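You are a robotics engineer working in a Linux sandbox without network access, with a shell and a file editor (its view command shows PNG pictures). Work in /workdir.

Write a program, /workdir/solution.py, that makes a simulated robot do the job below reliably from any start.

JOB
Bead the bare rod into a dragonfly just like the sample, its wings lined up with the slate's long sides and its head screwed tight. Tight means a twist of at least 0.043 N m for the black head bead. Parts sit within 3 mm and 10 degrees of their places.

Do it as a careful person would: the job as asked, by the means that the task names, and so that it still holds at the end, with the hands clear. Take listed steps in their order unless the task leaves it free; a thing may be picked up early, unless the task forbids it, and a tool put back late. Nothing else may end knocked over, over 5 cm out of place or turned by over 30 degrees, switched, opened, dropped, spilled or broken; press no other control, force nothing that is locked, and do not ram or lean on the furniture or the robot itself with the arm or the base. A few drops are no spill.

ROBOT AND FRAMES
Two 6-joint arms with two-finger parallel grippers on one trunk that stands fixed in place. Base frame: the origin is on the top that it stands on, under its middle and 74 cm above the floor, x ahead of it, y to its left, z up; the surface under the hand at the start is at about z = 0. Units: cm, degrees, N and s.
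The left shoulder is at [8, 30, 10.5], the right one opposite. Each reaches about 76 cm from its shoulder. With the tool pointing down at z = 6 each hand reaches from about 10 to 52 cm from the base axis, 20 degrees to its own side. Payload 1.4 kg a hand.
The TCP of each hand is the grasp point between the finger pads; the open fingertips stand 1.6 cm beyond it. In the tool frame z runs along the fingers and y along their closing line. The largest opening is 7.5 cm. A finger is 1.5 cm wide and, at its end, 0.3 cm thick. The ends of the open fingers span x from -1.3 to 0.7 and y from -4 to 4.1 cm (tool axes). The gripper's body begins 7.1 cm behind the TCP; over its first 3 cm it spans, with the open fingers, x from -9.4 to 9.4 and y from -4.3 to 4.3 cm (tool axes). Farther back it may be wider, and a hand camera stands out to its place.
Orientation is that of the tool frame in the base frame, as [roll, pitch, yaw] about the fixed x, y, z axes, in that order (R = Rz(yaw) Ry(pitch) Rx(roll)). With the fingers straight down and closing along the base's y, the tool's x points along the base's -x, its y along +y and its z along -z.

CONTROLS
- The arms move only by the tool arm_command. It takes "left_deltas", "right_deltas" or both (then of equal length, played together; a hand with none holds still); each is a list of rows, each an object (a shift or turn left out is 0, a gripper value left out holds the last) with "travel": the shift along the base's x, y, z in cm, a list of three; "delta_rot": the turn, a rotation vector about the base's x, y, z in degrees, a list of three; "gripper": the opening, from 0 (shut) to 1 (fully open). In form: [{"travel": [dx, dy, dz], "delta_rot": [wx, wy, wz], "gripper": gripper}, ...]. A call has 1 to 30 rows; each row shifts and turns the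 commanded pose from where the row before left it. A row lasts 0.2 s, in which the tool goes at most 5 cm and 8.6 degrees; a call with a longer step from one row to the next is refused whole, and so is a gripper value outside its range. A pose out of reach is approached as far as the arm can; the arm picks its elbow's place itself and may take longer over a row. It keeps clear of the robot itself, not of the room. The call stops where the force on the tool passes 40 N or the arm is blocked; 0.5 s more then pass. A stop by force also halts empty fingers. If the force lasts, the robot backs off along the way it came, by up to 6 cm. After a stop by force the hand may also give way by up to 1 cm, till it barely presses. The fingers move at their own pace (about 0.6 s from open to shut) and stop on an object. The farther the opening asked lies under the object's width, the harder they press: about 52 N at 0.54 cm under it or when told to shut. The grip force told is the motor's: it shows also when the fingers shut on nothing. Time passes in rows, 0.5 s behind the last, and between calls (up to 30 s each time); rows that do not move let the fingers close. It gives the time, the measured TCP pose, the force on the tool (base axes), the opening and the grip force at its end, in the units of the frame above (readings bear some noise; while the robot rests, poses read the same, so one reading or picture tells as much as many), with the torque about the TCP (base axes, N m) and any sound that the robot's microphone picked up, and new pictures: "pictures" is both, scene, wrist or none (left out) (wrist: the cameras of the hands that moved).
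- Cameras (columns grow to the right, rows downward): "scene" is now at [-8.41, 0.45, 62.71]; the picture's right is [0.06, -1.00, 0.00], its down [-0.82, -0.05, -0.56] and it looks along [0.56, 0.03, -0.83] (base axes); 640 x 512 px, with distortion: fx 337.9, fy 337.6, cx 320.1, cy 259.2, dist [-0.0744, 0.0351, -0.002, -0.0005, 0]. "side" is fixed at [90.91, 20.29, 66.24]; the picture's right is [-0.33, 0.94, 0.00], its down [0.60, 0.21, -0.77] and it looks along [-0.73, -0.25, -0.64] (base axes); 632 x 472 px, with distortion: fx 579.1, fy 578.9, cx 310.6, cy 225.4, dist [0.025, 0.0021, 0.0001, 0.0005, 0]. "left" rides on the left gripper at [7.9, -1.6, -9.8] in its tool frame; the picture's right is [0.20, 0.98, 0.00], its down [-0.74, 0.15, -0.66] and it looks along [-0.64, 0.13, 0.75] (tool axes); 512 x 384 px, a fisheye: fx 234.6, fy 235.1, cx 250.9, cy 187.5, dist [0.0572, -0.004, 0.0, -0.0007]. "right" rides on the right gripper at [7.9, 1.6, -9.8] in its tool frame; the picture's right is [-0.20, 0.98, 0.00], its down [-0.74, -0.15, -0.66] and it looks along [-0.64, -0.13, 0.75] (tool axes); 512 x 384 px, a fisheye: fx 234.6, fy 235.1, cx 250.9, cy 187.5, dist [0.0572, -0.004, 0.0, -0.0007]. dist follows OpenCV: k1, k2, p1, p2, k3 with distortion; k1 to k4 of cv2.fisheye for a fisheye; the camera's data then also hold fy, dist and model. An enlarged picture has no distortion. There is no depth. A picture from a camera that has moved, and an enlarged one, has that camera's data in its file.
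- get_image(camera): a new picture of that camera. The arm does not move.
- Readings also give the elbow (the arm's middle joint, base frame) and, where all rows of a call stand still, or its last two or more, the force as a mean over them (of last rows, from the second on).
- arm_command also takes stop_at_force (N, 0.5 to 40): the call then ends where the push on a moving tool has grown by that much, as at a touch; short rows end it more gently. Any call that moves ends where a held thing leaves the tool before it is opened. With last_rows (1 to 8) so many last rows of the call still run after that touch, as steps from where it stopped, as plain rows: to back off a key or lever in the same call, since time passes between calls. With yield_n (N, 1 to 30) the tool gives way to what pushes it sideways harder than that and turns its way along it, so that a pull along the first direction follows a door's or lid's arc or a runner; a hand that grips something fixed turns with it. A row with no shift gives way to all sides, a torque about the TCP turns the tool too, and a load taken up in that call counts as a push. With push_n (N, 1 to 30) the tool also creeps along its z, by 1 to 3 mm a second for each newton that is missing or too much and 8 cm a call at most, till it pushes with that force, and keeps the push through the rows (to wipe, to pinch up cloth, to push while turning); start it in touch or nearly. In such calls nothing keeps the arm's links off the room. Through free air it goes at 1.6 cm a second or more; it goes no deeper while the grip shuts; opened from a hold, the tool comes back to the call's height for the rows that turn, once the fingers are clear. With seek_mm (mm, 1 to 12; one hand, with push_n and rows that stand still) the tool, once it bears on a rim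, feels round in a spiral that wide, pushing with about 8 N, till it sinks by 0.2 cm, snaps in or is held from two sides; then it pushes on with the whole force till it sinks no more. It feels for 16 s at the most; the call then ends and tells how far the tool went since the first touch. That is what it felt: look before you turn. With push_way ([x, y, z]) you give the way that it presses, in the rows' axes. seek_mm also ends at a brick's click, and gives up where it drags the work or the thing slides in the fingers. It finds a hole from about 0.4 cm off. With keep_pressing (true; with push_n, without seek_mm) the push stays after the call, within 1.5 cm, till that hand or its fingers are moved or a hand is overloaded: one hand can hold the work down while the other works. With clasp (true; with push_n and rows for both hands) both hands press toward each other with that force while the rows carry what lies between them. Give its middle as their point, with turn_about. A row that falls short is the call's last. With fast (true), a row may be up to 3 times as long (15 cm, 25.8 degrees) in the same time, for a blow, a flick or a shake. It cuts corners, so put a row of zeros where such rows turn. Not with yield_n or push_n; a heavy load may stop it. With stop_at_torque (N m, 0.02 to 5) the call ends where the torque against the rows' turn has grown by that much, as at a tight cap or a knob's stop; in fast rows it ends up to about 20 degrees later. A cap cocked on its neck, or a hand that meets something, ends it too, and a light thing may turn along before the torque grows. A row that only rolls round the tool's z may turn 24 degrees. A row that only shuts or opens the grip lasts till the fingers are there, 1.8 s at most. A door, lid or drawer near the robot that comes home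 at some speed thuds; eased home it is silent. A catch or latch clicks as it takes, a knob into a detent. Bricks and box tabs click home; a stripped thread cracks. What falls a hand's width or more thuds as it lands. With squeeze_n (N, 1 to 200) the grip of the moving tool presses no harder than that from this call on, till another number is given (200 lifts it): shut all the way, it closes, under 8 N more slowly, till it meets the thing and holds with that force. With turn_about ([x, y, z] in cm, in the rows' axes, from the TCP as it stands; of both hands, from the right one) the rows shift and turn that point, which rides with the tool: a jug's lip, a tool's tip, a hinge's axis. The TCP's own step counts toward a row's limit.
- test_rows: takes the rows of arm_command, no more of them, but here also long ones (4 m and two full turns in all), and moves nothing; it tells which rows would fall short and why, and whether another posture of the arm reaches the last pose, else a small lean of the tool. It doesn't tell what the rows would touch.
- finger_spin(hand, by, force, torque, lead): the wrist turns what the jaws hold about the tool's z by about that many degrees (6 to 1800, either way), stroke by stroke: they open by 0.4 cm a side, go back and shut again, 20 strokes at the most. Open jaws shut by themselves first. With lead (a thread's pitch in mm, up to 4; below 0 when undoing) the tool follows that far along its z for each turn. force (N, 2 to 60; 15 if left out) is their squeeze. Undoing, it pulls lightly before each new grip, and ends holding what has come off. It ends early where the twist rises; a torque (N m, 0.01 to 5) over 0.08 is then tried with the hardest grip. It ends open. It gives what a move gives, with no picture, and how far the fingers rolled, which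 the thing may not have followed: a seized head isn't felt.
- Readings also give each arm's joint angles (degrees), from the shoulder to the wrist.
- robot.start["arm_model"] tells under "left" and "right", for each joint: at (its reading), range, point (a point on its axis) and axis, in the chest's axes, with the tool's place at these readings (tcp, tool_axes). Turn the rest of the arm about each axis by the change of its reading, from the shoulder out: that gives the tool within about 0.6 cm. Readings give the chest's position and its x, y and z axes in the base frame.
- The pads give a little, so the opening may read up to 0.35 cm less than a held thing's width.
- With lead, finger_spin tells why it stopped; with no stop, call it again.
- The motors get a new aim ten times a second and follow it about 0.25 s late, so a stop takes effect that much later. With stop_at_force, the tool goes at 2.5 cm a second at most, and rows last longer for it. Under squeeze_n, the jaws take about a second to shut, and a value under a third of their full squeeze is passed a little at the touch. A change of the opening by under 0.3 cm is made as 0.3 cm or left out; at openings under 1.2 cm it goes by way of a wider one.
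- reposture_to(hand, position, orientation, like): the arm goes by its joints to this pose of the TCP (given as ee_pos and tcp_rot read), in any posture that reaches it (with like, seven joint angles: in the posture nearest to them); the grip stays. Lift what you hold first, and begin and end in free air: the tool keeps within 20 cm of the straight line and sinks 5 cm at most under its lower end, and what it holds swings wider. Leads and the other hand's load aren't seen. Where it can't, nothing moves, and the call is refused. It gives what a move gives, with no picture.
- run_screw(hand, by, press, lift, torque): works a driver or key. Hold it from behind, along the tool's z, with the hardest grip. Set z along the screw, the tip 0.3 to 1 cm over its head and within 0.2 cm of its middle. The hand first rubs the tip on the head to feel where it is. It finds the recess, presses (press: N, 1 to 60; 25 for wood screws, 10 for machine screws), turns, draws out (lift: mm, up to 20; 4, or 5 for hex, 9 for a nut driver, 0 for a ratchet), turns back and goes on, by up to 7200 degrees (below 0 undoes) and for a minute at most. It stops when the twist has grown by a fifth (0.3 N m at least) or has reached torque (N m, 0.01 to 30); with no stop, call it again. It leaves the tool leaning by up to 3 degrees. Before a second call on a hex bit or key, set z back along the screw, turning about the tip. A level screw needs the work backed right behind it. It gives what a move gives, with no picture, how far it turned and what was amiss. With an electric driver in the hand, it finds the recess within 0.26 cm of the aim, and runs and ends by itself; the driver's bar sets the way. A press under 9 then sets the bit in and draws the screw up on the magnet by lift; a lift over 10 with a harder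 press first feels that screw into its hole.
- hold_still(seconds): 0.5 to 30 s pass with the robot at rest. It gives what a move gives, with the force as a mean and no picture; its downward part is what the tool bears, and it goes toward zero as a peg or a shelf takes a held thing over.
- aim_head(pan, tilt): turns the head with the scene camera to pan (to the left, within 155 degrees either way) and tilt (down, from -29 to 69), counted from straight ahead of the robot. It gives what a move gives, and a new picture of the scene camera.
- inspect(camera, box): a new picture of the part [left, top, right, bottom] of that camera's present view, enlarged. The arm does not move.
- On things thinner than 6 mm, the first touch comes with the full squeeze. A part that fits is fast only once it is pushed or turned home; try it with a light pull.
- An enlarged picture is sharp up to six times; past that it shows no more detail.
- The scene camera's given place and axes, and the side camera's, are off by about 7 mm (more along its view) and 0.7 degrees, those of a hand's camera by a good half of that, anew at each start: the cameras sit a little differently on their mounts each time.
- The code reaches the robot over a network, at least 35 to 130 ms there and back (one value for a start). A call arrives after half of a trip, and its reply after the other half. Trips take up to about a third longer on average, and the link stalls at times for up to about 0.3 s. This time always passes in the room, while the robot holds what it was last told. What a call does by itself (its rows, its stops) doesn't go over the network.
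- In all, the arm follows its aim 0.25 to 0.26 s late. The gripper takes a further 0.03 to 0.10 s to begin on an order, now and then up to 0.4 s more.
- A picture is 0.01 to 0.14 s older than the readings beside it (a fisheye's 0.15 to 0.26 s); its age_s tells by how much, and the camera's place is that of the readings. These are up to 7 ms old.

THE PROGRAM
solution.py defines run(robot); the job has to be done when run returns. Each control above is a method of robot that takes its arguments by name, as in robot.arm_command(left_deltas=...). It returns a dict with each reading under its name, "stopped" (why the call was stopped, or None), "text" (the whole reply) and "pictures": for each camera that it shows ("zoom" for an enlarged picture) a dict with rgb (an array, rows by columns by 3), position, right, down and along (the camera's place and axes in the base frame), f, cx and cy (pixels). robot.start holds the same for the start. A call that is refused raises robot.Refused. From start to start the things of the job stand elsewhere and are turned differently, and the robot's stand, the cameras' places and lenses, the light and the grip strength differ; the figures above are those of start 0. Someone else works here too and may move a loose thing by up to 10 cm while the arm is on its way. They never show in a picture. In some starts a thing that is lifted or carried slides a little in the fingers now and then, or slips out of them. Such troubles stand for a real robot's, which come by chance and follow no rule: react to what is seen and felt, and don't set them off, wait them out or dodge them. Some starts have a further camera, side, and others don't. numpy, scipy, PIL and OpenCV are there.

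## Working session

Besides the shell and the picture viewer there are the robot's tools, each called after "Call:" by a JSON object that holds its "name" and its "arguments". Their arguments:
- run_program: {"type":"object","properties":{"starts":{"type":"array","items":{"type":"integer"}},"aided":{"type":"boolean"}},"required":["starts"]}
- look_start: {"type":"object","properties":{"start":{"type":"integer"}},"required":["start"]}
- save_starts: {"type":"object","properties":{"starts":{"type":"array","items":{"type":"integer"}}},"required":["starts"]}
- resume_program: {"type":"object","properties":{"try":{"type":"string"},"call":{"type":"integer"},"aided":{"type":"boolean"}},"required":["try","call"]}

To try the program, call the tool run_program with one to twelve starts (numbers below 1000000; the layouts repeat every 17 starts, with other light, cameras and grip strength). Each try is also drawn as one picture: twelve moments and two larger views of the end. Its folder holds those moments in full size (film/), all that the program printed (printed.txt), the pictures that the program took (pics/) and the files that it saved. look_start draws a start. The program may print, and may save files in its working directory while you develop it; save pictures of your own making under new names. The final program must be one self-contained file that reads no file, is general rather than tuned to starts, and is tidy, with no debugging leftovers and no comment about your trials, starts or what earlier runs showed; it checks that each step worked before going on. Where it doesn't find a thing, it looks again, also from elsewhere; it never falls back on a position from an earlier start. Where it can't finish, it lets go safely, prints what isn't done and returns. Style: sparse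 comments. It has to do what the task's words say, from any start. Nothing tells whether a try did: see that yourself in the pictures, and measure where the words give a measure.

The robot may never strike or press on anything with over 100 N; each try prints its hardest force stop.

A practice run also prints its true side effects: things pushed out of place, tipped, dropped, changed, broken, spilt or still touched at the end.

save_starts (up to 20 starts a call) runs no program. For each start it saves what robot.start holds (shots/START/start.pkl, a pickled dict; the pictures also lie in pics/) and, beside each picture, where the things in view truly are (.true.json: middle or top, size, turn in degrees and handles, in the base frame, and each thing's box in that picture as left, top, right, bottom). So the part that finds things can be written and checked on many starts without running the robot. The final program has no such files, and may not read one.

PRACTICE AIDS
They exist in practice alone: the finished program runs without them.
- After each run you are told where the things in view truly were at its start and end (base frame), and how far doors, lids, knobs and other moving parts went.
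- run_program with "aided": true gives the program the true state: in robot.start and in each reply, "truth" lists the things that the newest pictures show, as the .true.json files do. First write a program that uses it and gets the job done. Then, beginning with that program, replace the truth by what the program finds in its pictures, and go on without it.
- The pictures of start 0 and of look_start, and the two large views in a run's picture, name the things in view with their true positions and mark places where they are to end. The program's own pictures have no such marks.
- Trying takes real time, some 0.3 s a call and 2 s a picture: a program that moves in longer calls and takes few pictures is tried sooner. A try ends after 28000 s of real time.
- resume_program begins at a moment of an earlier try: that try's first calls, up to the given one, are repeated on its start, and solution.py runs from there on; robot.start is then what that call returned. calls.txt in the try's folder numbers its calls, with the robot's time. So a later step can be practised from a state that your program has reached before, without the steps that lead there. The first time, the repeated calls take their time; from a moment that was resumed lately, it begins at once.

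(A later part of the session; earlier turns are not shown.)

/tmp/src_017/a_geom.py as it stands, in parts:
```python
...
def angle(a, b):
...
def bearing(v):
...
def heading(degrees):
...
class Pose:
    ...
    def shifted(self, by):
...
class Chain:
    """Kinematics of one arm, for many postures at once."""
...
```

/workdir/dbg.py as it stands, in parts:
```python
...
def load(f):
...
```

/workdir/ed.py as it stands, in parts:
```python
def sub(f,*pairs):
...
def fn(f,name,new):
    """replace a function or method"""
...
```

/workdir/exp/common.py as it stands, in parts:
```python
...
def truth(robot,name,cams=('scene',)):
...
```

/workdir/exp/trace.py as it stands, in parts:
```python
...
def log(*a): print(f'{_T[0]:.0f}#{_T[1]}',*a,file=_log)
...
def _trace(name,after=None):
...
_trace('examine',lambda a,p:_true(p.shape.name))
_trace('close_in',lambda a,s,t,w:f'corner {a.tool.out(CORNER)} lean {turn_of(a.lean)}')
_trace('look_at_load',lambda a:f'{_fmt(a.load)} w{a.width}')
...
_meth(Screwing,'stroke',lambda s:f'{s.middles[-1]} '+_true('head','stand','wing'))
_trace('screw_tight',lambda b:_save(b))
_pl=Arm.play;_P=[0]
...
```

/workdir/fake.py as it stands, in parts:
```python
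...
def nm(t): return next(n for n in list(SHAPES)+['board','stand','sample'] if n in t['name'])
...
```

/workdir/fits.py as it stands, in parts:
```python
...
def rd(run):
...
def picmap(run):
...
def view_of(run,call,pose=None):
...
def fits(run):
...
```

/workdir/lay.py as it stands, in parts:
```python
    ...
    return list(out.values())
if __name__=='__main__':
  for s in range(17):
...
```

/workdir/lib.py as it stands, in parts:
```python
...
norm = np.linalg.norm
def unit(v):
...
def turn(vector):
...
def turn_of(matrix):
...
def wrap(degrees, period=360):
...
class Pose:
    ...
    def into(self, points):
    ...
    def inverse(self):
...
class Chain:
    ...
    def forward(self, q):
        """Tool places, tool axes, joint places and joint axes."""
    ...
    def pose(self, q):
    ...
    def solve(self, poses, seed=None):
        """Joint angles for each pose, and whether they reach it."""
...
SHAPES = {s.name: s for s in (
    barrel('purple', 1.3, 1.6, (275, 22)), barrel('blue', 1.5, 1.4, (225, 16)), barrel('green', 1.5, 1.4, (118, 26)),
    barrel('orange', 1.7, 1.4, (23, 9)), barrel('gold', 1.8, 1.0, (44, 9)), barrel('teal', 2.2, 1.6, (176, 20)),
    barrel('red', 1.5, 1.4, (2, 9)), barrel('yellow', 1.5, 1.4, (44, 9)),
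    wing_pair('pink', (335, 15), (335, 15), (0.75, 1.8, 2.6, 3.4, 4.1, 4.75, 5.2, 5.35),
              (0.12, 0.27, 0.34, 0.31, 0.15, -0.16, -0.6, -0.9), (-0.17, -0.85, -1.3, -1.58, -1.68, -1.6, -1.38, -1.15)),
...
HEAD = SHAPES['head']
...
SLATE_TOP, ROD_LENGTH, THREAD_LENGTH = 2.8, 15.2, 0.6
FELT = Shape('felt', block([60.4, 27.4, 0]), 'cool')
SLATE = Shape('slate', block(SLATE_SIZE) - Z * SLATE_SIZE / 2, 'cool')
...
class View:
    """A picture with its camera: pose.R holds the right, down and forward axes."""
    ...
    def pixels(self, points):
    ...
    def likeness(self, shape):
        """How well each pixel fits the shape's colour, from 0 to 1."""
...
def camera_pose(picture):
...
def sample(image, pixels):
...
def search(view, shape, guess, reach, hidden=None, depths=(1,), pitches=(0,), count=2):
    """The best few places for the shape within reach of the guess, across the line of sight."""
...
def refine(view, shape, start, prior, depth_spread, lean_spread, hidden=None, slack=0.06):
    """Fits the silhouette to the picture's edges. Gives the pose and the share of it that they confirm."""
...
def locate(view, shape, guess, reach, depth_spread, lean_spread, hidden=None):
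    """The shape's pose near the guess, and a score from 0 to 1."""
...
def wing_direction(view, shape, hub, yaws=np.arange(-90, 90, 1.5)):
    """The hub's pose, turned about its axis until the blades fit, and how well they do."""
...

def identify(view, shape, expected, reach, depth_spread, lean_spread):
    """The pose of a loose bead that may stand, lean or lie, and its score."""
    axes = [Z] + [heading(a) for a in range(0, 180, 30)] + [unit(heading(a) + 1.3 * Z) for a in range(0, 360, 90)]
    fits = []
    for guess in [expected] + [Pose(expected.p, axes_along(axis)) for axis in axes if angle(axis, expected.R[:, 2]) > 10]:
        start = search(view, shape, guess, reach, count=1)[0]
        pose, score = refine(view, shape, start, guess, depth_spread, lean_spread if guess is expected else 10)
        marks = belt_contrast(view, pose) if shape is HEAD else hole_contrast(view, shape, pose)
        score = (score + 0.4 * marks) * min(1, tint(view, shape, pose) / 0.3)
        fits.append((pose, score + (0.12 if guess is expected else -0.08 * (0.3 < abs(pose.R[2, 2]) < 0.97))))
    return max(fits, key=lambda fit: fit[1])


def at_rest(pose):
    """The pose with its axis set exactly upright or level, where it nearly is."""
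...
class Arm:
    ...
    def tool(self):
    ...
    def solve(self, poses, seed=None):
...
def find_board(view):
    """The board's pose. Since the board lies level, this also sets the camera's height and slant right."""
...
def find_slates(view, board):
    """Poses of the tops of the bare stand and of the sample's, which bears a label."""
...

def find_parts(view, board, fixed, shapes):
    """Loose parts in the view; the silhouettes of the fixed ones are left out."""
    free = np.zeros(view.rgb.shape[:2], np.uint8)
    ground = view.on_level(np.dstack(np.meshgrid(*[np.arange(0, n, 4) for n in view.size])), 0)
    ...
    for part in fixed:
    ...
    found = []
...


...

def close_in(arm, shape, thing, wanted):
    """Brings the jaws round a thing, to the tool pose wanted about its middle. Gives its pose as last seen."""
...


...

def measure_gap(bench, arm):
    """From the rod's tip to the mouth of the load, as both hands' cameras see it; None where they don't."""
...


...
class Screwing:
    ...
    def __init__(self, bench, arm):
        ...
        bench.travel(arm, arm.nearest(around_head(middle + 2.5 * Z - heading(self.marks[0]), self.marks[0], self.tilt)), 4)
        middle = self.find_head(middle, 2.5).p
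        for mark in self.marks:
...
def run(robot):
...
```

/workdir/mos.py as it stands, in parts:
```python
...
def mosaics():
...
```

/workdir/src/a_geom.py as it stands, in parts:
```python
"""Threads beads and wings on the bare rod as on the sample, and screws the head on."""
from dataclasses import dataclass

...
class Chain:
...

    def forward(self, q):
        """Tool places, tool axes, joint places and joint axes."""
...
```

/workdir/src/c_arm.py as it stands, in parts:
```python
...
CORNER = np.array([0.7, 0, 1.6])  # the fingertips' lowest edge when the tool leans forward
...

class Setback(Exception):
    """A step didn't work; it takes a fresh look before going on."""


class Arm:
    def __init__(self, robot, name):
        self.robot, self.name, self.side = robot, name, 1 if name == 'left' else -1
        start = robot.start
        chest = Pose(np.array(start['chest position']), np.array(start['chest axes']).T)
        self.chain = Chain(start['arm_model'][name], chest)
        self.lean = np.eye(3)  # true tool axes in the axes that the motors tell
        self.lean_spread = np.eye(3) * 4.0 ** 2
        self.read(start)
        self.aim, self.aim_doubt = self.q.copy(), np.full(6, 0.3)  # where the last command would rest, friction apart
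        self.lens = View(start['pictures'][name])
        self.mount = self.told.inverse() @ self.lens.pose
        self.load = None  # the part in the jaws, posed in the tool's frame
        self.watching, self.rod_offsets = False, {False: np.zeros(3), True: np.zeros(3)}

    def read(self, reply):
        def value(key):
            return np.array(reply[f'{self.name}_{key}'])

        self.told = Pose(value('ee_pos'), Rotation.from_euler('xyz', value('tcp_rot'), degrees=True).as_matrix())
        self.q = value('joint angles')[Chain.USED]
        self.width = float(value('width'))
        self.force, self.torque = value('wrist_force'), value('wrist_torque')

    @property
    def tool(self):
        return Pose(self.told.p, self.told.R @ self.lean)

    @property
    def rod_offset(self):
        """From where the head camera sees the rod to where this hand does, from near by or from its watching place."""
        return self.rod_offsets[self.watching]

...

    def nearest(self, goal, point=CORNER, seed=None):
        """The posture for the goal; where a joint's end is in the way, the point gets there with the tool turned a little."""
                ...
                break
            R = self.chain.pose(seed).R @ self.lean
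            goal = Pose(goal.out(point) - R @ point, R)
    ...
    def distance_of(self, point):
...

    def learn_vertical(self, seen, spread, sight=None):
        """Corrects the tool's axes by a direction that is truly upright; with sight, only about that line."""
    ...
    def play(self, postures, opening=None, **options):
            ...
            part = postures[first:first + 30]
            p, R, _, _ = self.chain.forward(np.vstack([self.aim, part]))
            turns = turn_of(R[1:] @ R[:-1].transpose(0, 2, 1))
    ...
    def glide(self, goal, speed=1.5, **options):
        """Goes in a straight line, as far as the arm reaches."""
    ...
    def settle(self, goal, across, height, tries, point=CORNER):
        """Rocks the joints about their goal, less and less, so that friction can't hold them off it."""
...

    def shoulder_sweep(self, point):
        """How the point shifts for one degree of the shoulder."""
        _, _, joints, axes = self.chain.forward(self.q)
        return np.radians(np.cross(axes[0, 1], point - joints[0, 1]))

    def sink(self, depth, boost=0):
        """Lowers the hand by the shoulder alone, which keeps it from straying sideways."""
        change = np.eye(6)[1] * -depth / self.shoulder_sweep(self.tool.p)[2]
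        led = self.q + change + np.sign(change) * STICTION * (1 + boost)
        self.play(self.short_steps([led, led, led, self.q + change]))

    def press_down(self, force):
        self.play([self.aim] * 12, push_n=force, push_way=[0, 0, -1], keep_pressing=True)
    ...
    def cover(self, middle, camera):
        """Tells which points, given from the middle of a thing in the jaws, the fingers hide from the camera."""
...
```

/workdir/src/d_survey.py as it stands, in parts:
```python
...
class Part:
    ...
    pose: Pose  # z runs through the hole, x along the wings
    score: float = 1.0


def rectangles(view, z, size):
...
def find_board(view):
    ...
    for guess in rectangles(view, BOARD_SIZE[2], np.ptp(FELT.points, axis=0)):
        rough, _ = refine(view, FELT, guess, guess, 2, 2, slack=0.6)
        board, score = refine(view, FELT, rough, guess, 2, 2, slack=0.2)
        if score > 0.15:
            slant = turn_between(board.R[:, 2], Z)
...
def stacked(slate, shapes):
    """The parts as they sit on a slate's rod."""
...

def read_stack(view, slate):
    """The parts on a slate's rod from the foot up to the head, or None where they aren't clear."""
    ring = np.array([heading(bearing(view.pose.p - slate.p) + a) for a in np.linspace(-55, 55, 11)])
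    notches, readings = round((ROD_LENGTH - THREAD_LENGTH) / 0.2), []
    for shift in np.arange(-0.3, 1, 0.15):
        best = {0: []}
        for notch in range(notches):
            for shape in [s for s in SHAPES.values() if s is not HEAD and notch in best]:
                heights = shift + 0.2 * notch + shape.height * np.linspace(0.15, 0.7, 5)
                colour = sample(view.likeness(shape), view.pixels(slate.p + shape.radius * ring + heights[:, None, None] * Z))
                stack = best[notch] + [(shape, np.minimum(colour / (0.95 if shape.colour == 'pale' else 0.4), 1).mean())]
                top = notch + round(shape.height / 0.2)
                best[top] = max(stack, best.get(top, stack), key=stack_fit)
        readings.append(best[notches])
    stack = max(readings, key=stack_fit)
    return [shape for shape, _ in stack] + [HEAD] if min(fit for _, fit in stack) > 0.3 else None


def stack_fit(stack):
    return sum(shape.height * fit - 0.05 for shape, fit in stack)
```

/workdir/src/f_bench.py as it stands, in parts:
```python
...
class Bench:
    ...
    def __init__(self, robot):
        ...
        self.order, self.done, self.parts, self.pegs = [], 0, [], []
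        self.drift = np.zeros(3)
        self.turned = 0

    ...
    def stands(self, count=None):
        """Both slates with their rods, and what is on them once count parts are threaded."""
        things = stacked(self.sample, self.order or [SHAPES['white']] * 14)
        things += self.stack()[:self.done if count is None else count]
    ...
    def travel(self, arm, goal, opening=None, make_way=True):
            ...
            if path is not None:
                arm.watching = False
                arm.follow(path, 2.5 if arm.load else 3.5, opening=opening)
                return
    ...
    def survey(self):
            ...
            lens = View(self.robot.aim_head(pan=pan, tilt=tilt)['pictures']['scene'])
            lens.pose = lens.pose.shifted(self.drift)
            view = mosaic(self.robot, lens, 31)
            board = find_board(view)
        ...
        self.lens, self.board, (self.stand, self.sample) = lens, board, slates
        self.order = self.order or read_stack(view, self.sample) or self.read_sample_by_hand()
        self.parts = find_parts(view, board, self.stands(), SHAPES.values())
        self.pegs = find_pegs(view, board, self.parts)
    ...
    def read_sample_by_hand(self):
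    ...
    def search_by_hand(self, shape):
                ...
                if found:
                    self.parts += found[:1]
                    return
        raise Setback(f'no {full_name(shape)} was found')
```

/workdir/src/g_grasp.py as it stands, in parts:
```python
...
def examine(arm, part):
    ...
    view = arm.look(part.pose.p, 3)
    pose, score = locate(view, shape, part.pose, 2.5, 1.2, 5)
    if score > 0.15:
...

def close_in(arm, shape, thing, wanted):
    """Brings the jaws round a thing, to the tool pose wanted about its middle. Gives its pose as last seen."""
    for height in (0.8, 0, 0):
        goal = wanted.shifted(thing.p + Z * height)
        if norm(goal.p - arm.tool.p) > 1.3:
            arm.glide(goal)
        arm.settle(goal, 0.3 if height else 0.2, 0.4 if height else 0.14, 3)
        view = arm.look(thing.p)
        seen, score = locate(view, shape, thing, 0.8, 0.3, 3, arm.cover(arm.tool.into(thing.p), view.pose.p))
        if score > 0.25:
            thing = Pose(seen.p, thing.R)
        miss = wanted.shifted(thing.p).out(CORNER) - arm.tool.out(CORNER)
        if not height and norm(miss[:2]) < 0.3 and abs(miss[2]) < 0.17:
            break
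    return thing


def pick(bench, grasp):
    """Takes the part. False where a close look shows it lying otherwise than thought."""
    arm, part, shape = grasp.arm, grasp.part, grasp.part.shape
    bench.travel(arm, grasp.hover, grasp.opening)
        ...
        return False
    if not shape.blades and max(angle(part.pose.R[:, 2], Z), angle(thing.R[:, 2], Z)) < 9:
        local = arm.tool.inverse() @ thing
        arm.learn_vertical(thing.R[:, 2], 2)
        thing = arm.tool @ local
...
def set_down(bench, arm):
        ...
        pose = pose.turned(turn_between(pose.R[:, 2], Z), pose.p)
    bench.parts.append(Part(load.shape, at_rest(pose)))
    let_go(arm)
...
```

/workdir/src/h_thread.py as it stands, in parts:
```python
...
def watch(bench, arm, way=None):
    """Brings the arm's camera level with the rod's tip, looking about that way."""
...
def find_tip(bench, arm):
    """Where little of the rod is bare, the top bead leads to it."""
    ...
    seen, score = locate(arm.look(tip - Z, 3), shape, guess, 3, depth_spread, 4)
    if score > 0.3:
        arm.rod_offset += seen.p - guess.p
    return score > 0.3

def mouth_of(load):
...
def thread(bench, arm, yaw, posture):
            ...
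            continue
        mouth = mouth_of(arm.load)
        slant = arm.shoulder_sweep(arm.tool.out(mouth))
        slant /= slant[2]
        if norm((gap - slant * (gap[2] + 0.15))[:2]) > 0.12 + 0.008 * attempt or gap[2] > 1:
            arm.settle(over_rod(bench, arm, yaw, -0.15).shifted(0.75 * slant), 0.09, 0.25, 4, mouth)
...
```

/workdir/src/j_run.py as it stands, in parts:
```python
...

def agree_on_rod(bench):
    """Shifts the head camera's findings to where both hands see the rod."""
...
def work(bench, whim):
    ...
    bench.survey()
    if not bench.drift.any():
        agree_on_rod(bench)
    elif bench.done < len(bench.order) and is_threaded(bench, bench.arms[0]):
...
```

View /workdir/v/m.png

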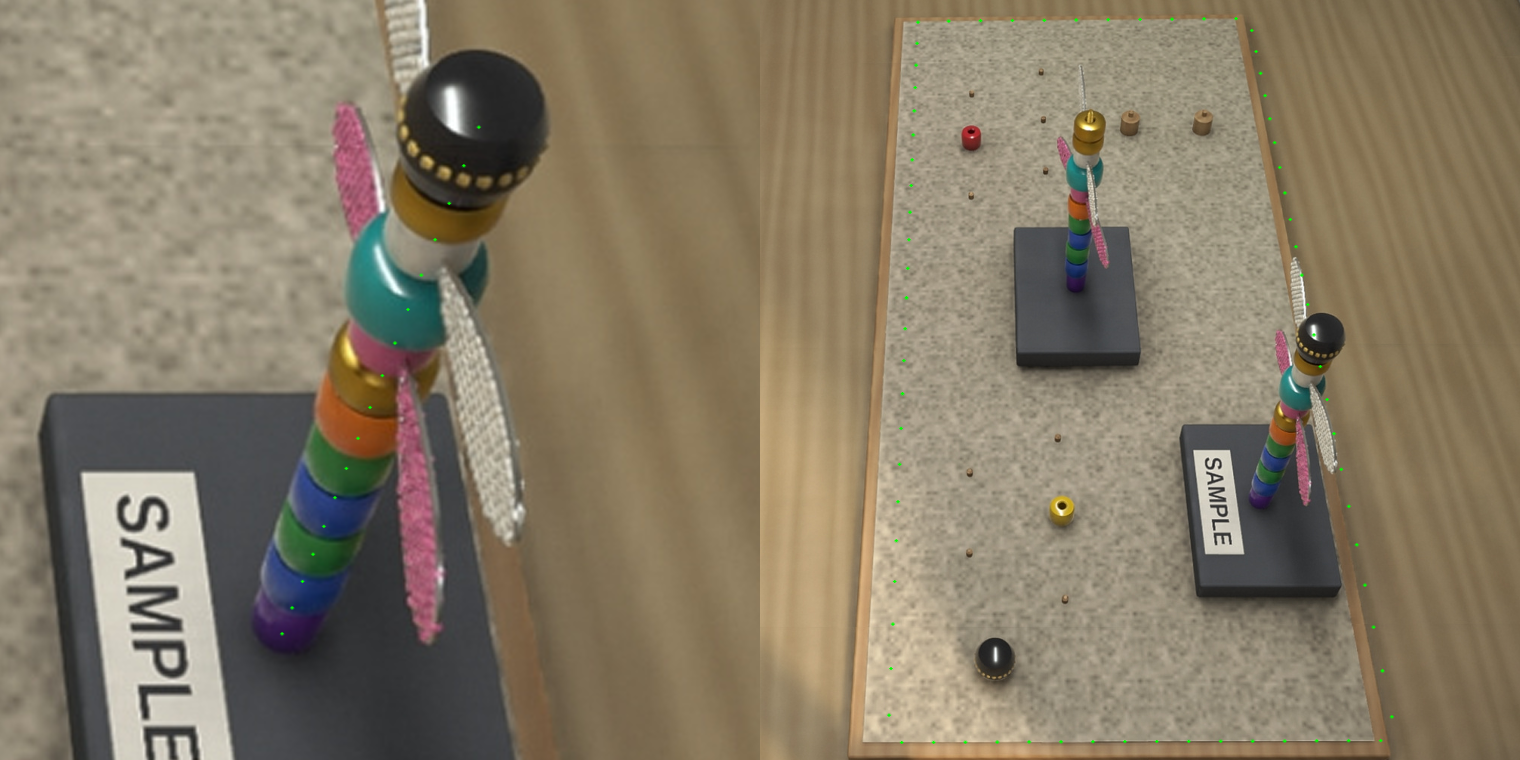

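```bash
cd /workdir; ls runs/019_start12/pics | sed -n '1,4p;100,103p'; cat > t22.py <<'E'
from fits import *
import json,sys,fake
def data(run):
    s=int(run.split('_')[1])
    class Rb: start=pickle.load(open(f'/workdir/shots/{s}/start.pkl','rb'))
    arms={n:Arm(Rb,n) for n in('left','right')}
    class U(pickle.Unpickler):
        def persistent_load(s,i):return eval(i,globals(),{'robot':None})
    B=U(open(sorted(glob.glob(rd(run)+'/ck_*'))[0],'rb')).load()
    out={n:[] for n in arms};pm=picmap(run)
    for x in fits(run):
        if not((x.fn=='identify' and x.caller!='find_parts') or x.shape.name=='rod' and x.caller=='measure_gap' or x.caller=='find_head') or x.score<.5:continue
        t=pickle.load(open(f'{rd(run)}/dbg/raw{x.call}.pkl','rb'))[5]
        j=[f for f in glob.glob(f'{rd(run)}/pics/{pm[x.call]:03d}_*.json') if 'true' not in f]
        if not j:continue
        d=json.load(open(j[0]));d=d['camera'] if isinstance(d.get('camera'),dict) else d
        cam=camera_pose(d)
        c=[np.array(k['centre'])+Z*8.5*(x.shape.name=='rod') for k in t if fake.nm(k)==x.shape.name.replace('rod','stand')]
        if not c:continue
        c=min(c,key=lambda p:norm(p-x.pose.p))
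        if norm(c-x.pose.p)>4:continue
        out.setdefault('all',[]).append((x,cam,c))
    return arms,B,out['all']
if __name__=='__main__':
    arms,B,D=data('19_12');print(len(D))
    for x,cam,c in D[:6]:print(x.cam.p,cam.p,turn_of(x.cam.R@cam.R.T))
E
python t22.py
```

```text
000_left.json
000_left.png
000_right.json
000_right.png
094_zoom.png
095_zoom.json
095_zoom.png
096_zoom.json
53
[28.64  7.46 22.9 ] [32.4  12.65  7.44] [ -0.19  -0.82 -20.04]
[27.15  8.19 22.95] [32.4  12.66  7.45] [ -0.39  -1.38 -20.32]
[24.37 -9.32  7.51] [17.01 -7.42 21.34] [-15.51   5.03 -54.11]
[24.66 -8.52  6.04] [17.02 -7.43 21.35] [-16.03   1.8  -56.87]
[24.12 25.12  8.6 ] [17.03 -7.43 21.37] [-15.31   4.14 -49.95]
[26.89  8.4  23.52] [-8.43  0.01 62.66] [-147.27   26.08   96.17]
```

```bash
cd /workdir; ls runs/019_start12/pics/*zoom.png | wc -l; cat > t22.py <<'E'
from fits import *
import json,sys,fake,re
def data(run):
    class U(pickle.Unpickler):
        def persistent_load(s,i):return eval(i,globals(),{'robot':None})
    B=U(open(sorted(glob.glob(rd(run)+'/ck_*'))[0],'rb')).load()
    ev=[];leans={'L':[(0,np.zeros(3))],'R':[(0,np.zeros(3))]}
    for l in open(rd(run)+'/log.txt'):
        w=l.split();n=int(w[0].split('#')[1]) if '#' in w[0] else 0
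        if w[1]=='close_in' and 'lean' in l:leans[w[2]].append((n,np.array(l.split('lean')[1].strip(' []\n').split(),float)))
        if w[1]=='examine':ev.append((n,w[2]))
        if w[1]=='measure_gap':ev+=[(n-1,w[2]),(n,'LR'[w[2]=='L'])]
    ev=dict(ev);out={'L':[],'R':[]};last={}
    for x in fits(run):
        if not(x.fn=='identify' or x.shape.name=='rod') or x.score<.5 or x.call not in ev:continue
        t=pickle.load(open(f'{rd(run)}/dbg/raw{x.call}.pkl','rb'))[5]
        c=[np.array(k['centre'])+Z*8.5*(x.shape.name=='rod') for k in t if fake.nm(k)==x.shape.name.replace('rod','stand')]
        if not c:continue
        c=min(c,key=lambda p:norm(p-x.pose.p))
        if norm(c-x.pose.p)>4:continue
        h=ev[x.call];a=B.arms[h=='R'];tool=x.cam@a.mount.inverse()
        told=Pose(tool.p,tool.R@turn([v for n,v in leans[h] if n<=x.call][-1]).T)
        q=a.chain.solve([told])[0][0]
        if h in last and np.abs(last[h]-q).max()<5:continue
        last[h]=q;out[h].append((q,tool.into(x.pose.p),x.pose.R[:,2]@tool.R,c,x.shape.name,unit(x.pose.p-x.cam.p)))
    return B,out
for run in sys.argv[1:]:
  B,out=data(run)
  for h in 'LR':
    ch=B.arms[h=='R'].chain;q,loc,ax,c,n,s=map(np.array,zip(*out[h]));rod=n=='rod'
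    def err(x):
        p,R,j,a=ch.forward(q);sag=np.einsum('nij,nij->ni',np.cross((p-10*R[:,:,2])[:,None]-j,-Z),a)/30
        p,R,_,_=ch.forward(q+x[:6]+sag*np.r_[0,x[9:12],0,0]);e=p+np.einsum('nij,nj->ni',R,loc)+x[6:9]-c
        e-=rod[:,None]*s*np.sum(e*s,1)[:,None]
        return e,np.degrees(np.einsum('nij,nj->ni',R,ax)[:,:2])
    rms=lambda x:(np.sqrt((err(x)[0]**2).mean(0)),np.median(np.abs(err(x)[1])).round(1))
    print(run,h,len(q),'none',*rms(np.zeros(12)))
    for sp in ([3]*6+[.001]*6,[3]*6+[1]*3+[.001]*3,[3]*6+[.001]*3+[2]*3):
        x=least_squares(lambda x:np.r_[err(x)[0].ravel()/.3,err(x)[1].ravel()/2,x/sp],np.zeros(12),loss='soft_l1').x
        print('    ',x.round(1),*rms(x))
E
python t22.py 19_0 19_12 19_8 19_5
```

```text
347
19_0 L 20 none [0.48 0.36 0.44] 3.7
     [ 1.7 -0.8  1.7 -2.4  4.  -2.4  0.  -0.  -0.   0.   0.   0. ] [0.1  0.2  0.11] 1.0
     [ 1.7 -1.4  0.6 -1.   4.1 -2.8 -0.  -0.2 -0.7  0.   0.   0. ] [0.08 0.2  0.1 ] 0.8
     [ 1.6 -1.9  1.2 -2.9  3.9 -2.7  0.  -0.  -0.   0.9  1.   0.6] [0.09 0.19 0.11] 0.8
19_0 R 15 none [0.22 0.31 0.12] 1.3
     [ 0.2 -0.7  1.3 -1.5 -0.5 -0.2 -0.  -0.  -0.   0.  -0.  -0. ] [0.07 0.11 0.13] 0.6
     [ 0.1 -0.4  0.5 -1.3 -0.6 -0.3 -0.4 -0.3 -0.3 -0.   0.   0. ] [0.06 0.07 0.09] 0.5
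     [ 0.1 -1.5  1.1 -1.7 -0.7 -0.4 -0.  -0.  -0.   0.5  0.6 -0.2] [0.06 0.1  0.11] 0.6
19_12 L 20 none [0.73 1.45 1.49] 2.7
     [-1.2  1.7  0.1  1.   1.7 -1.   0.  -0.  -0.  -0.   0.   0. ] [0.3  0.42 0.3 ] 0.7
     [ 0.1 -0.1  1.   2.9  1.6 -1.   1.7 -0.2 -0.3  0.   0.   0. ] [0.1  0.14 0.14] 0.7
     [-1.2  3.2 -1.4  1.4  1.8 -0.9  0.  -0.  -0.  -1.   1.   0.3] [0.28 0.43 0.2 ] 0.6
19_12 R 19 none [0.39 1.19 1.71] 2.4
     [-1.2  1.4  0.5  0.9  0.2 -1.7  0.   0.  -0.  -0.   0.  -0. ] [0.43 0.26 0.24] 0.7
     [ 0.5  0.2  0.   2.8 -0.  -1.6  1.4 -0.7 -0.7  0.   0.   0. ] [0.18 0.11 0.16] 0.8
     [-1.2  2.7 -0.9  1.4  0.2 -1.6  0.  -0.  -0.  -0.8  0.8 -0.1] [0.41 0.25 0.17] 0.7
19_8 L 16 none [0.48 1.   0.95] 2.3
     [-0.   0.2  1.6 -0.6  2.4 -1.5  0.  -0.  -0.  -0.   0.   0. ] [0.27 0.32 0.19] 0.6
     [ 0.9 -0.8  1.5  1.2  2.2 -1.6  1.2 -0.  -0.4  0.   0.  -0. ] [0.07 0.16 0.08] 0.6
     [ 0.   1.9  0.4 -0.1  2.7 -1.1  0.  -0.  -0.  -1.1  0.5 -0.2] [0.22 0.34 0.1 ] 0.5
19_8 R 16 none [0.2  0.87 1.36] 0.7
     [-1.3  0.   1.7 -0.  -1.3 -0.1  0.   0.  -0.  -0.   0.  -0. ] [0.26 0.22 0.17] 0.6
     [-0.1 -0.8  1.1  1.4 -1.5 -0.2  1.  -0.4 -0.7 -0.   0.   0. ] [0.08 0.08 0.12] 0.6
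     [-1.3  0.8  0.4  0.2 -1.2  0.   0.   0.  -0.  -0.6  1.  -0. ] [0.25 0.21 0.14] 0.6
19_5 L 17 none [0.27 0.35 0.45] 0.8
     [-0.1  0.2  0.5 -0.3  0.7 -0.   0.  -0.  -0.  -0.   0.   0. ] [0.16 0.14 0.13] 0.5
     [ 0.2 -0.2  0.2  0.5  0.7  0.1  0.3 -0.  -0.3  0.   0.   0. ] [0.1  0.14 0.13] 0.4
     [-0.1  0.2  0.2 -0.3  0.7 -0.   0.  -0.  -0.  -0.   0.4  0. ] [0.16 0.14 0.13] 0.5
19_5 R 16 none [0.18 0.17 0.37] 1.9
     [ 1.  -0.1  0.  -0.8  1.8 -1.6 -0.  -0.   0.   0.   0.   0. ] [0.07 0.08 0.07] 0.4
     [ 0.9  0.1  0.3 -1.2  1.7 -1.7 -0.2 -0.   0.2  0.   0.   0. ] [0.06 0.07 0.05] 0.4
     [ 0.9 -0.9  0.4 -1.1  1.6 -1.7 -0.   0.   0.   0.4  0.2  0.3] [0.06 0.07 0.05] 0.5
```

```bash
cd /workdir; cp -r src /tmp/src_019; python - <<'E'
from ed import *
sub('src/a_geom.py','from dataclasses import dataclass','from copy import copy\nfrom dataclasses import dataclass',
'''    def forward(self, q):''','''    def adjusted(self, errors):
        """The chain with offsets on its six joints and on its place."""
        chain, shift = copy(self), errors[6:]
        chain.at, chain.points, chain.tool = self.at - errors[:6], self.points + shift, self.tool.shifted(shift)
        return chain

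    def forward(self, q):''')
f='src/c_arm.py'
s=open(f).read()
a=s.index("class Arm:");b=s.index("    def nearest(")
s=s[:a]+'''class Arm:
    def __init__(self, robot, name):
        self.robot, self.name, self.side = robot, name, 1 if name == 'left' else -1
        start = robot.start
        chest = Pose(np.array(start['chest position']), np.array(start['chest axes']).T)
        self.chain = self.nominal = Chain(start['arm_model'][name], chest)
        self.sightings, self.errors = [], np.zeros(9)
        self.read(start)
        self.aim, self.aim_doubt = self.q.copy(), np.full(6, 0.3)  # where the last command would rest, friction apart
        self.lens = View(start['pictures'][name])
        self.mount = self.told.inverse() @ self.lens.pose
        self.load = None  # the part in the jaws, posed in the tool's frame
        self.rod_offset = np.zeros(3)  # from where the head camera saw the rod to where this hand sees it
        self.watching = False

    def read(self, reply):
        def value(key):
            return np.array(reply[f'{self.name}_{key}'])

        self.told = Pose(value('ee_pos'), Rotation.from_euler('xyz', value('tcp_rot'), degrees=True).as_matrix())
        self.q = value('joint angles')[Chain.USED]
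        self.width = float(value('width'))
        self.force, self.torque = value('wrist_force'), value('wrist_torque')

    @property
    def tool(self):
        return self.chain.pose(self.q) @ self.nominal.pose(self.q).inverse() @ self.told

    def solve(self, poses, seed=None):
        return self.chain.solve(poses, seed)

'''+s[b:]
s=s.replace("R = self.chain.pose(seed).R @ self.lean","R = self.chain.pose(seed).R")
s=s.replace("self.chain.forward(np.vstack([self.aim,","self.nominal.forward(np.vstack([self.aim,")
s=s.replace("\n\n\nclass Setback","\nERROR_SPREADS = np.array([1, 1, 1.2, 2, 2, 2, 1.2, 0.9, 0.5])\n\n\nclass Setback")
open(f,'w').write(s)
fn(f,'learn_vertical','''
    def learn(self, seen, known, spots=(5 * Z, -5 * Z), depth_weight=1.0):
        """Fits the arm's errors to all that its camera has seen of things whose poses are known."""
        self.sightings += [(self.q, self.tool.into(seen.out(spot)), known.out(spot), [depth_weight]) for spot in spots]
        q, local, places, weights = map(np.array, zip(*self.sightings))
        sights = unit(local - self.mount.p)

        def misfit(errors):
            p, R, _, _ = self.nominal.adjusted(errors).forward(q)
            misses = np.einsum('nij,ni->nj', R, places - p) - local
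            misses -= sights * np.sum(misses * sights, 1, keepdims=True) * (1 - weights)
            return np.r_[misses.ravel() / 0.25, errors / ERROR_SPREADS]

        self.errors = least_squares(misfit, self.errors, loss='soft_l1', f_scale=1.5).x
        self.chain = self.nominal.adjusted(self.errors)
''')
fn(f,'shoulder_sweep','''
    def shoulder_sweep(self, point):
        """How a point of the tool shifts for one degree of the shoulder."""
        _, _, joints, axes = self.chain.forward(self.q)
        return np.radians(np.cross(axes[0, 1], self.tool.out(point) - joints[0, 1]))

    def rise(self, point=CORNER):
        """How a point of the tool shifts while the shoulder lifts it by 1 cm."""
        sweep = self.shoulder_sweep(point)
        return sweep / sweep[2]
''')
sub(f,"self.shoulder_sweep(self.tool.p)[2]","self.shoulder_sweep(CORNER)[2]",
'''    def press_down(''','''    def sink_to(self, height):
        """Brings the fingertips to that height without rocking them."""
        boost = -0.15
        for _ in range(4):
            depth = self.tool.out(CORNER)[2] - height
            if abs(depth) < 0.12:
                break
            self.sink(depth, boost)
            boost += 0.15 * np.sign((self.tool.out(CORNER)[2] - height) * depth)

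    def press_down(''')
f='src/g_grasp.py'
fn(f,'close_in','''
def close_in(arm, shape, thing, wanted):
    """Brings the jaws round a thing, to the tool pose wanted about its middle. Gives its pose as last seen."""
    def look():
        view = arm.look(thing.p)
        seen, score = locate(view, shape, thing, 0.8, 0.3, 3, arm.cover(arm.tool.into(thing.p), view.pose.p))
        return Pose(seen.p, thing.R) if score > 0.25 else thing

    for attempt in range(3):
        goal = wanted.shifted(thing.p + 0.9 * arm.rise())
        if norm(goal.p - arm.tool.p) > 1.3:
            arm.glide(goal.shifted(0.3 * Z))
        arm.settle(goal, 0.2, 0.3, 3)
        thing = look()
        miss = arm.tool.out(CORNER) - wanted.shifted(thing.p).out(CORNER)
        if norm(miss - miss[2] * arm.rise()) < 0.27:
            break
    arm.sink_to(wanted.shifted(thing.p).out(CORNER)[2])
    return look()
''')
sub(f,'''    if not shape.blades and max(angle(part.pose.R[:, 2], Z), angle(thing.R[:, 2], Z)) < 9:
        local = arm.tool.inverse() @ thing
        arm.learn_vertical(thing.R[:, 2], 2)''','''    if part.surveyed and not shape.blades and shape is not HEAD and max(angle(part.pose.R[:, 2], Z), angle(thing.R[:, 2], Z)) < 9:
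        local = arm.tool.inverse() @ thing
        arm.learn(thing, part.pose)''',"part.pose, 2.5, 1.2, 5)","part.pose, 3, 1.2, 5)",
"Part(load.shape, at_rest(pose)))","Part(load.shape, at_rest(pose), surveyed=False))")
f='src/d_survey.py'
sub(f,"    score: float = 1.0\n","    score: float = 1.0\n    surveyed: bool = True  # its place is from the head camera\n",
'''        rough, _ = refine(view, FELT, guess, guess, 2, 2, slack=0.6)
        board, score = refine(view, FELT, rough, guess, 2, 2, slack=0.2)
''','''        roughs = [refine(view, FELT, guess.shifted(guess.R @ [x, y, 0]), guess, 2, 2, slack=0.6)[0]
                  for x in (-1.2, 0, 1.2) for y in (-1.2, 0, 1.2)]
        board, score = max((refine(view, FELT, rough, guess, 2, 2, slack=0.2) for rough in roughs), key=lambda fit: fit[1])
''')
fn(f,'read_stack','''
def read_stack(view, slate):
    """The parts on a slate's rod from the foot up to the head, and how well the least clear of them fits."""
    length = ROD_LENGTH - THREAD_LENGTH
    head, _ = locate(view, HEAD, slate.shifted(Z * (length + HEAD.height / 2)), 1.5, 0.1, 1)
    axis = (head.p - slate.p) / (length + HEAD.height / 2)
    ring = np.array([heading(bearing(view.pose.p - slate.p) + a) for a in np.linspace(-55, 55, 11)])
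    notches, readings = round(length / 0.2), []
    for shift in np.arange(-0.3, 0.35, 0.15):
        best = {0: []}
        for notch in range(notches):
            for shape in [s for s in SHAPES.values() if s is not HEAD and notch in best]:
                heights = shift + 0.2 * notch + shape.height * np.linspace(0.15, 0.7, 5)
                colour = sample(view.likeness(shape), view.pixels(slate.p + shape.radius * ring + heights[:, None, None] * axis))
                stack = best[notch] + [(shape, np.minimum(colour / (0.95 if shape.colour == 'pale' else 0.4), 1).mean())]
                top = notch + round(shape.height / 0.2)
                best[top] = max(stack, best.get(top, stack), key=stack_fit)
        readings.append(best[notches])
    stack = max(readings, key=stack_fit)
    return [shape for shape, _ in stack] + [HEAD], min(fit for _, fit in stack)
''')
f='src/f_bench.py'
fn(f,'read_sample_by_hand','')
sub(f,"        self.drift = np.zeros(3)\n","        self.readings = []  # of the sample\n","            lens.pose = lens.pose.shifted(self.drift)\n","",
"        self.order = self.order or read_stack(view, self.sample) or self.read_sample_by_hand()\n","        if not self.order:\n            self.readings.append(read_stack(view, self.sample))\n",
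"stacked(self.sample, self.order or [SHAPES['white']] * 14)","stacked(self.sample, self.order or self.readings[0][0])",
"                arm.watching = False\n","                arm.watching, arm.rod_offset = False, np.zeros(3)\n",
"                    self.parts += found[:1]\n","                    self.parts.append(Part(shape, found[0].pose, surveyed=False))\n")
f='src/j_run.py'
fn(f,'agree_on_rod','''
def get_acquainted(bench):
    """Each hand learns its errors from the bare stand, and has its say on what the sample is made of."""
    for arm in bench.arms:
        watch(bench, arm)
        slate, score = locate(arm.look(bench.stand.p, 2.5), SLATE, bench.stand, 4, 2, 5)
        if score > 0.2:
            arm.learn(slate, bench.stand, (4 * X, 4 * Y, -4 * X, -4 * Y), 0.5)
        if not find_tip(bench, arm):
            raise Setback('the rod is not where it was')
        view = arm.look(bench.sample.p + Z * ROD_LENGTH / 2, 2)
        bench.readings.append(read_stack(view, Pose(locate(view, SLATE, bench.sample, 2, 1, 3)[0].p, bench.sample.R)))
    votes = [(sum(fit for other, fit in bench.readings if other == order), order) for order, _ in bench.readings]
    vote, order = max(votes, key=lambda vote: vote[0])
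    if vote < 0.3:
        raise Setback('the sample could not be read')
    bench.order = order
''')
sub(f,"    if not bench.drift.any():\n        agree_on_rod(bench)","    if not bench.order:\n        get_acquainted(bench)")
f='src/h_thread.py'
sub(f,'''    if score > 0.3:
        arm.rod_offset += seen.p - guess.p
''','''    if score > 0.45 and shape is rod:
        local = arm.tool.inverse() @ seen
        arm.learn(seen, guess.shifted(-arm.rod_offset), depth_weight=0)
        seen = arm.tool @ local
    if score > 0.3:
        arm.rod_offset += seen.p - guess.p
''','''        mouth = mouth_of(arm.load)
        slant = arm.shoulder_sweep(arm.tool.out(mouth))
        slant /= slant[2]
''','''        mouth = mouth_of(arm.load)
        slant = arm.rise(mouth)
''')
sub('exp/trace.py',"lean {turn_of(a.lean)}'","miss {a.tool.out(CORNER)-w.out(CORNER)-t.p} err {a.errors.round(1)}'",
"_trace('screw_tight'","_trace('get_acquainted',lambda b:str([(''.join(s.name[:2] for s in o),round(f,2)) for o,f in b.readings])+str([a.errors for a in b.arms]))\n_sk=Arm.sink\ndef _sink(s,d,b=0):\n    z=s.tool.out(CORNER)[2];_sk(s,d,b);log('sink',s.name[0],f'{d:.2f} b{b:.2f} got {z-s.tool.out(CORNER)[2]:.2f} r{s.distance_of(s.tool.p):.0f}',sys._getframe(1).f_code.co_name)\nArm.sink=_sink\n_trace('screw_tight'")
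E
python build.py; cat t5.py mos.py | head -60
```

```text
from mos import *
import time,sys
ORDER=[SHAPES[n] for n in 'purple blue green blue green orange gold pink teal white gold head'.split()]
def nm(t): return next(n for n in list(SHAPES)+['board','stand','sample'] if n in t['name'])
for s,v,T in mosaics():
    if sys.argv[1:] and str(s) not in sys.argv:continue
    t0=time.time();p0=v.pose;G={nm(t):t for t in T};b=find_board(v);st,sa=find_slates(v,b);off=(st.p-G['stand']['centre'])*[1,1,0]
    e=lambda p,n:f"{(p.p-G[n]['centre']-off)[:2]} {wrap(bearing(p.R[:,0])-G[n]['yaw'],180):.1f}"
    t1=time.time()
    P=find_parts(v,b,stacked(sa,ORDER)+[Part(SLATE,st),Part(SLATE,sa),Part(rod_shape(15),st.shifted(Z*15.2))],SHAPES.values())
    print(s,round(v.pose.p[2]-p0.p[2],2),turn_of(v.pose.R@p0.R.T)[:2],off[:2],e(b,'board'),e(st,'stand'),e(sa,'sample'),f'{t1-t0:.1f} {time.time()-t1:.1f}')
    left=list(P);lo=9;worst=0
    for t in T:
        n=nm(t)
        if n not in SHAPES:continue
        c=[p for p in left if p.shape.name==n and norm((p.pose.p-off-t['centre'])[:2])<1.5]
        if not c:print('   MISSING',n,t['centre']);continue
        p=c[0];left.remove(p);tl=angle(p.pose.R[:,2],Z);d=p.pose.p-off-t['centre'];lo=min(lo,p.score);worst=max(worst,norm(d[:2]))
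        dy=wrap(bearing(p.pose.R[:,0])-t['yaw'],180) if p.shape.blades else 0
        if abs(wrap(tl-t['tilt'],180))>12 or norm(d[:2])>.7 or p.score<.5 or abs(dy)>4 or t['tilt']%180>10:print('   ',n,f"{p.score:.2f} tilt {tl:.0f}/{t['tilt']} dyaw {dy:.0f}",d)
    print(f'    low {lo:.2f} worst {worst:.2f} extra',[(p.shape.name,round(float(p.score),2),p.pose.p.round().tolist()[:2]) for p in left])
from lib import *
import dbg,pickle,glob,lay
def mosaics():
    for f in sorted(glob.glob('/workdir/runs/*/mosaic.pkl')):
        s=int(f.split('start')[1].split('/')[0]);yield s,View(pickle.load(open(f,'rb'))[0]),lay.truth(s%17)
```

```bash
cd /workdir; python - <<'E'
from ed import *
sub('src/h_thread.py','''        local = arm.tool.inverse() @ seen
        arm.learn(seen, guess.shifted(-arm.rod_offset), depth_weight=0)
        seen = arm.tool @ local
''','''        ray = unit(arm.lens.pose.into(seen.p))
        arm.learn(seen, guess.shifted(-arm.rod_offset), depth_weight=0)
        camera = arm.tool @ arm.mount
        seen.p = camera.out(ray * norm(guess.p - camera.p))
''')
E
python build.py; cat > t23.py <<'E'
from mos import *
from fits import *
import fake,time
def allm():
    yield from mosaics()
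    for r in ('19_0','19_5','19_8','19_12'): yield r,view_of(r,19),lay.truth(int(r[3:]))
if __name__=='__main__':
  for s,v,T in allm():
    t0=time.time();G={fake.nm(t):t for t in T};b=find_board(v);t1=time.time();st,sa=find_slates(v,b);off=(st.p-G['stand']['centre'])*[1,1,0]
    o,f=read_stack(v,sa)
    W=[]
    for p in stacked(sa,fake.ORDER):
        if p.shape.blades:
            pose,sc=wing_direction(v,p.shape,p.pose);W.append(f'{wrap(bearing(pose.R[:,0])-G["sample"]["yaw"],180):.1f}/{sc:.2f}')
    print(s,(b.p-off-G['board']['centre'])[:2],(sa.p-off-G['sample']['centre'])[:2],o==fake.ORDER,round(f,2),f'{t1-t0:.1f}',W)
E
python t23.py
```

```text
19 [0.13 0.02] [-0.19  0.24] True 0.68 0.3 ['0.8/0.62', '0.8/0.76']
21 [0.1  0.01] [-0.19  0.25] True 0.68 0.2 ['1.0/0.51', '1.0/0.73']
22 [ 0.18 -0.02] [ 0.12 -0.05] True 0.55 0.3 ['0.2/0.73', '0.2/0.58']
23 [0.13 0.03] [-0.15  0.17] True 0.7 0.3 ['0.5/0.66', '0.5/0.72']
24 [0.17 0.03] [-0.06  0.1 ] True 0.69 0.3 ['-0.0/0.64', '-0.0/0.75']
26 [0.13 0.02] [-0.11  0.07] True 0.71 0.2 ['0.2/0.66', '0.2/0.72']
27 [0.14 0.02] [ 0.05 -0.18] True 0.7 0.3 ['-0.7/0.65', '-0.7/0.68']
28 [0.22 0.02] [-0.12  0.07] True 0.65 0.2 ['-0.0/0.50', '-0.0/0.72']
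30 [0.14 0.02] [-0.18  0.23] True 0.69 0.3 ['0.1/0.62', '0.1/0.73']
31 [0.15 0.03] [-0.02 -0.03] True 0.7 0.2 ['-0.2/0.61', '-0.2/0.75']
32 [0.16 0.02] [-0.03 -0.01] True 0.7 0.3 ['0.0/0.59', '0.0/0.75']
33 [0.11 0.02] [ 0.04 -0.23] True 0.66 0.2 ['-0.5/0.70', '-0.5/0.69']
19_0 [0.16 0.03] [-0.05  0.07] True 0.67 0.2 ['0.2/0.57', '0.2/0.67']
19_5 [ 0.15 -0.03] [0.05 0.02] True 0.5 0.3 ['-0.1/0.69', '-0.1/0.64']
19_8 [0.18 0.03] [-0.05  0.12] True 0.67 0.3 ['0.4/0.53', '0.4/0.72']
19_12 [0.18 0.02] [ 0.12 -0.14] True 0.68 0.3 ['-0.9/0.55', '-0.9/0.79']
```

```bash
cd /workdir; for s in 0 12 8 5; do echo == $s; python - <<E
import re
L=open('runs/019_start$s/log.txt').read().split('\n')
cur=None;out=[]
for l in L:
    w=l.split()
    if len(w)<2:continue
    if w[1]=='examine':cur=re.match('[a-z]+',w[3])[0]
    if w[1] in('measure_gap',) and cur in('pink','white'):out.append(cur[0]+':'+re.search(cur+r' \[.*?\] (y\S+ t\d+)',l)[1])
    if w[1]=='shows_threaded' and cur in('pink','white','teal','head'):out.append('|'+cur+' '+' '.join(re.findall(r'(?:pink|white) \[.*?, 1\d\.\d\] (y\S+)',l))+'|')
print(' '.join(out))
E
done
```

```text
== 0
p:y2.0 t1 p:y3.0 t2 |pink y6.0| |teal y6.0| w:y-3.0 t6 w:y-3.0 t5 w:y-3.0 t5 |white y6.0 y-3.0| |head y6.0 y-3.0|
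== 12
|pink | |pink | |pink | |pink | p:y-3.0 t3 p:y-3.0 t4 |pink y-8.0| |teal y-8.0| w:y-5.0 t5 w:y-5.0 t4 w:y-6.0 t4 w:y-5.0 t4 w:y-5.0 t4 w:y-6.0 t3 w:y-6.0 t3 w:y-6.0 t3 |white y-8.0 y-11.0| |white y-8.0 y-11.0| |head y-8.0 y-11.0|
== 8
p:y169.0 t12 p:y170.0 t6 |pink y169.0| |teal y169.0| w:y-1.0 t4 w:y-1.0 t4 w:y-1.0 t4 |white y169.0 y-2.0| |white y169.0 y-2.0| |head y170.0 y-1.0|
== 5
p:y5.0 t10 p:y5.0 t4 |pink y13.0| |teal y13.0| w:y-179.0 t1 w:y-179.0 t1 w:y-179.0 t1 |white y13.0 y-179.0| |head y13.0 y-179.0| |head y13.0 y-179.0| |head y13.0 y-179.0| |head y13.0 y-179.0| |head y13.0 y-179.0| |head y13.0 y-179.0|
```

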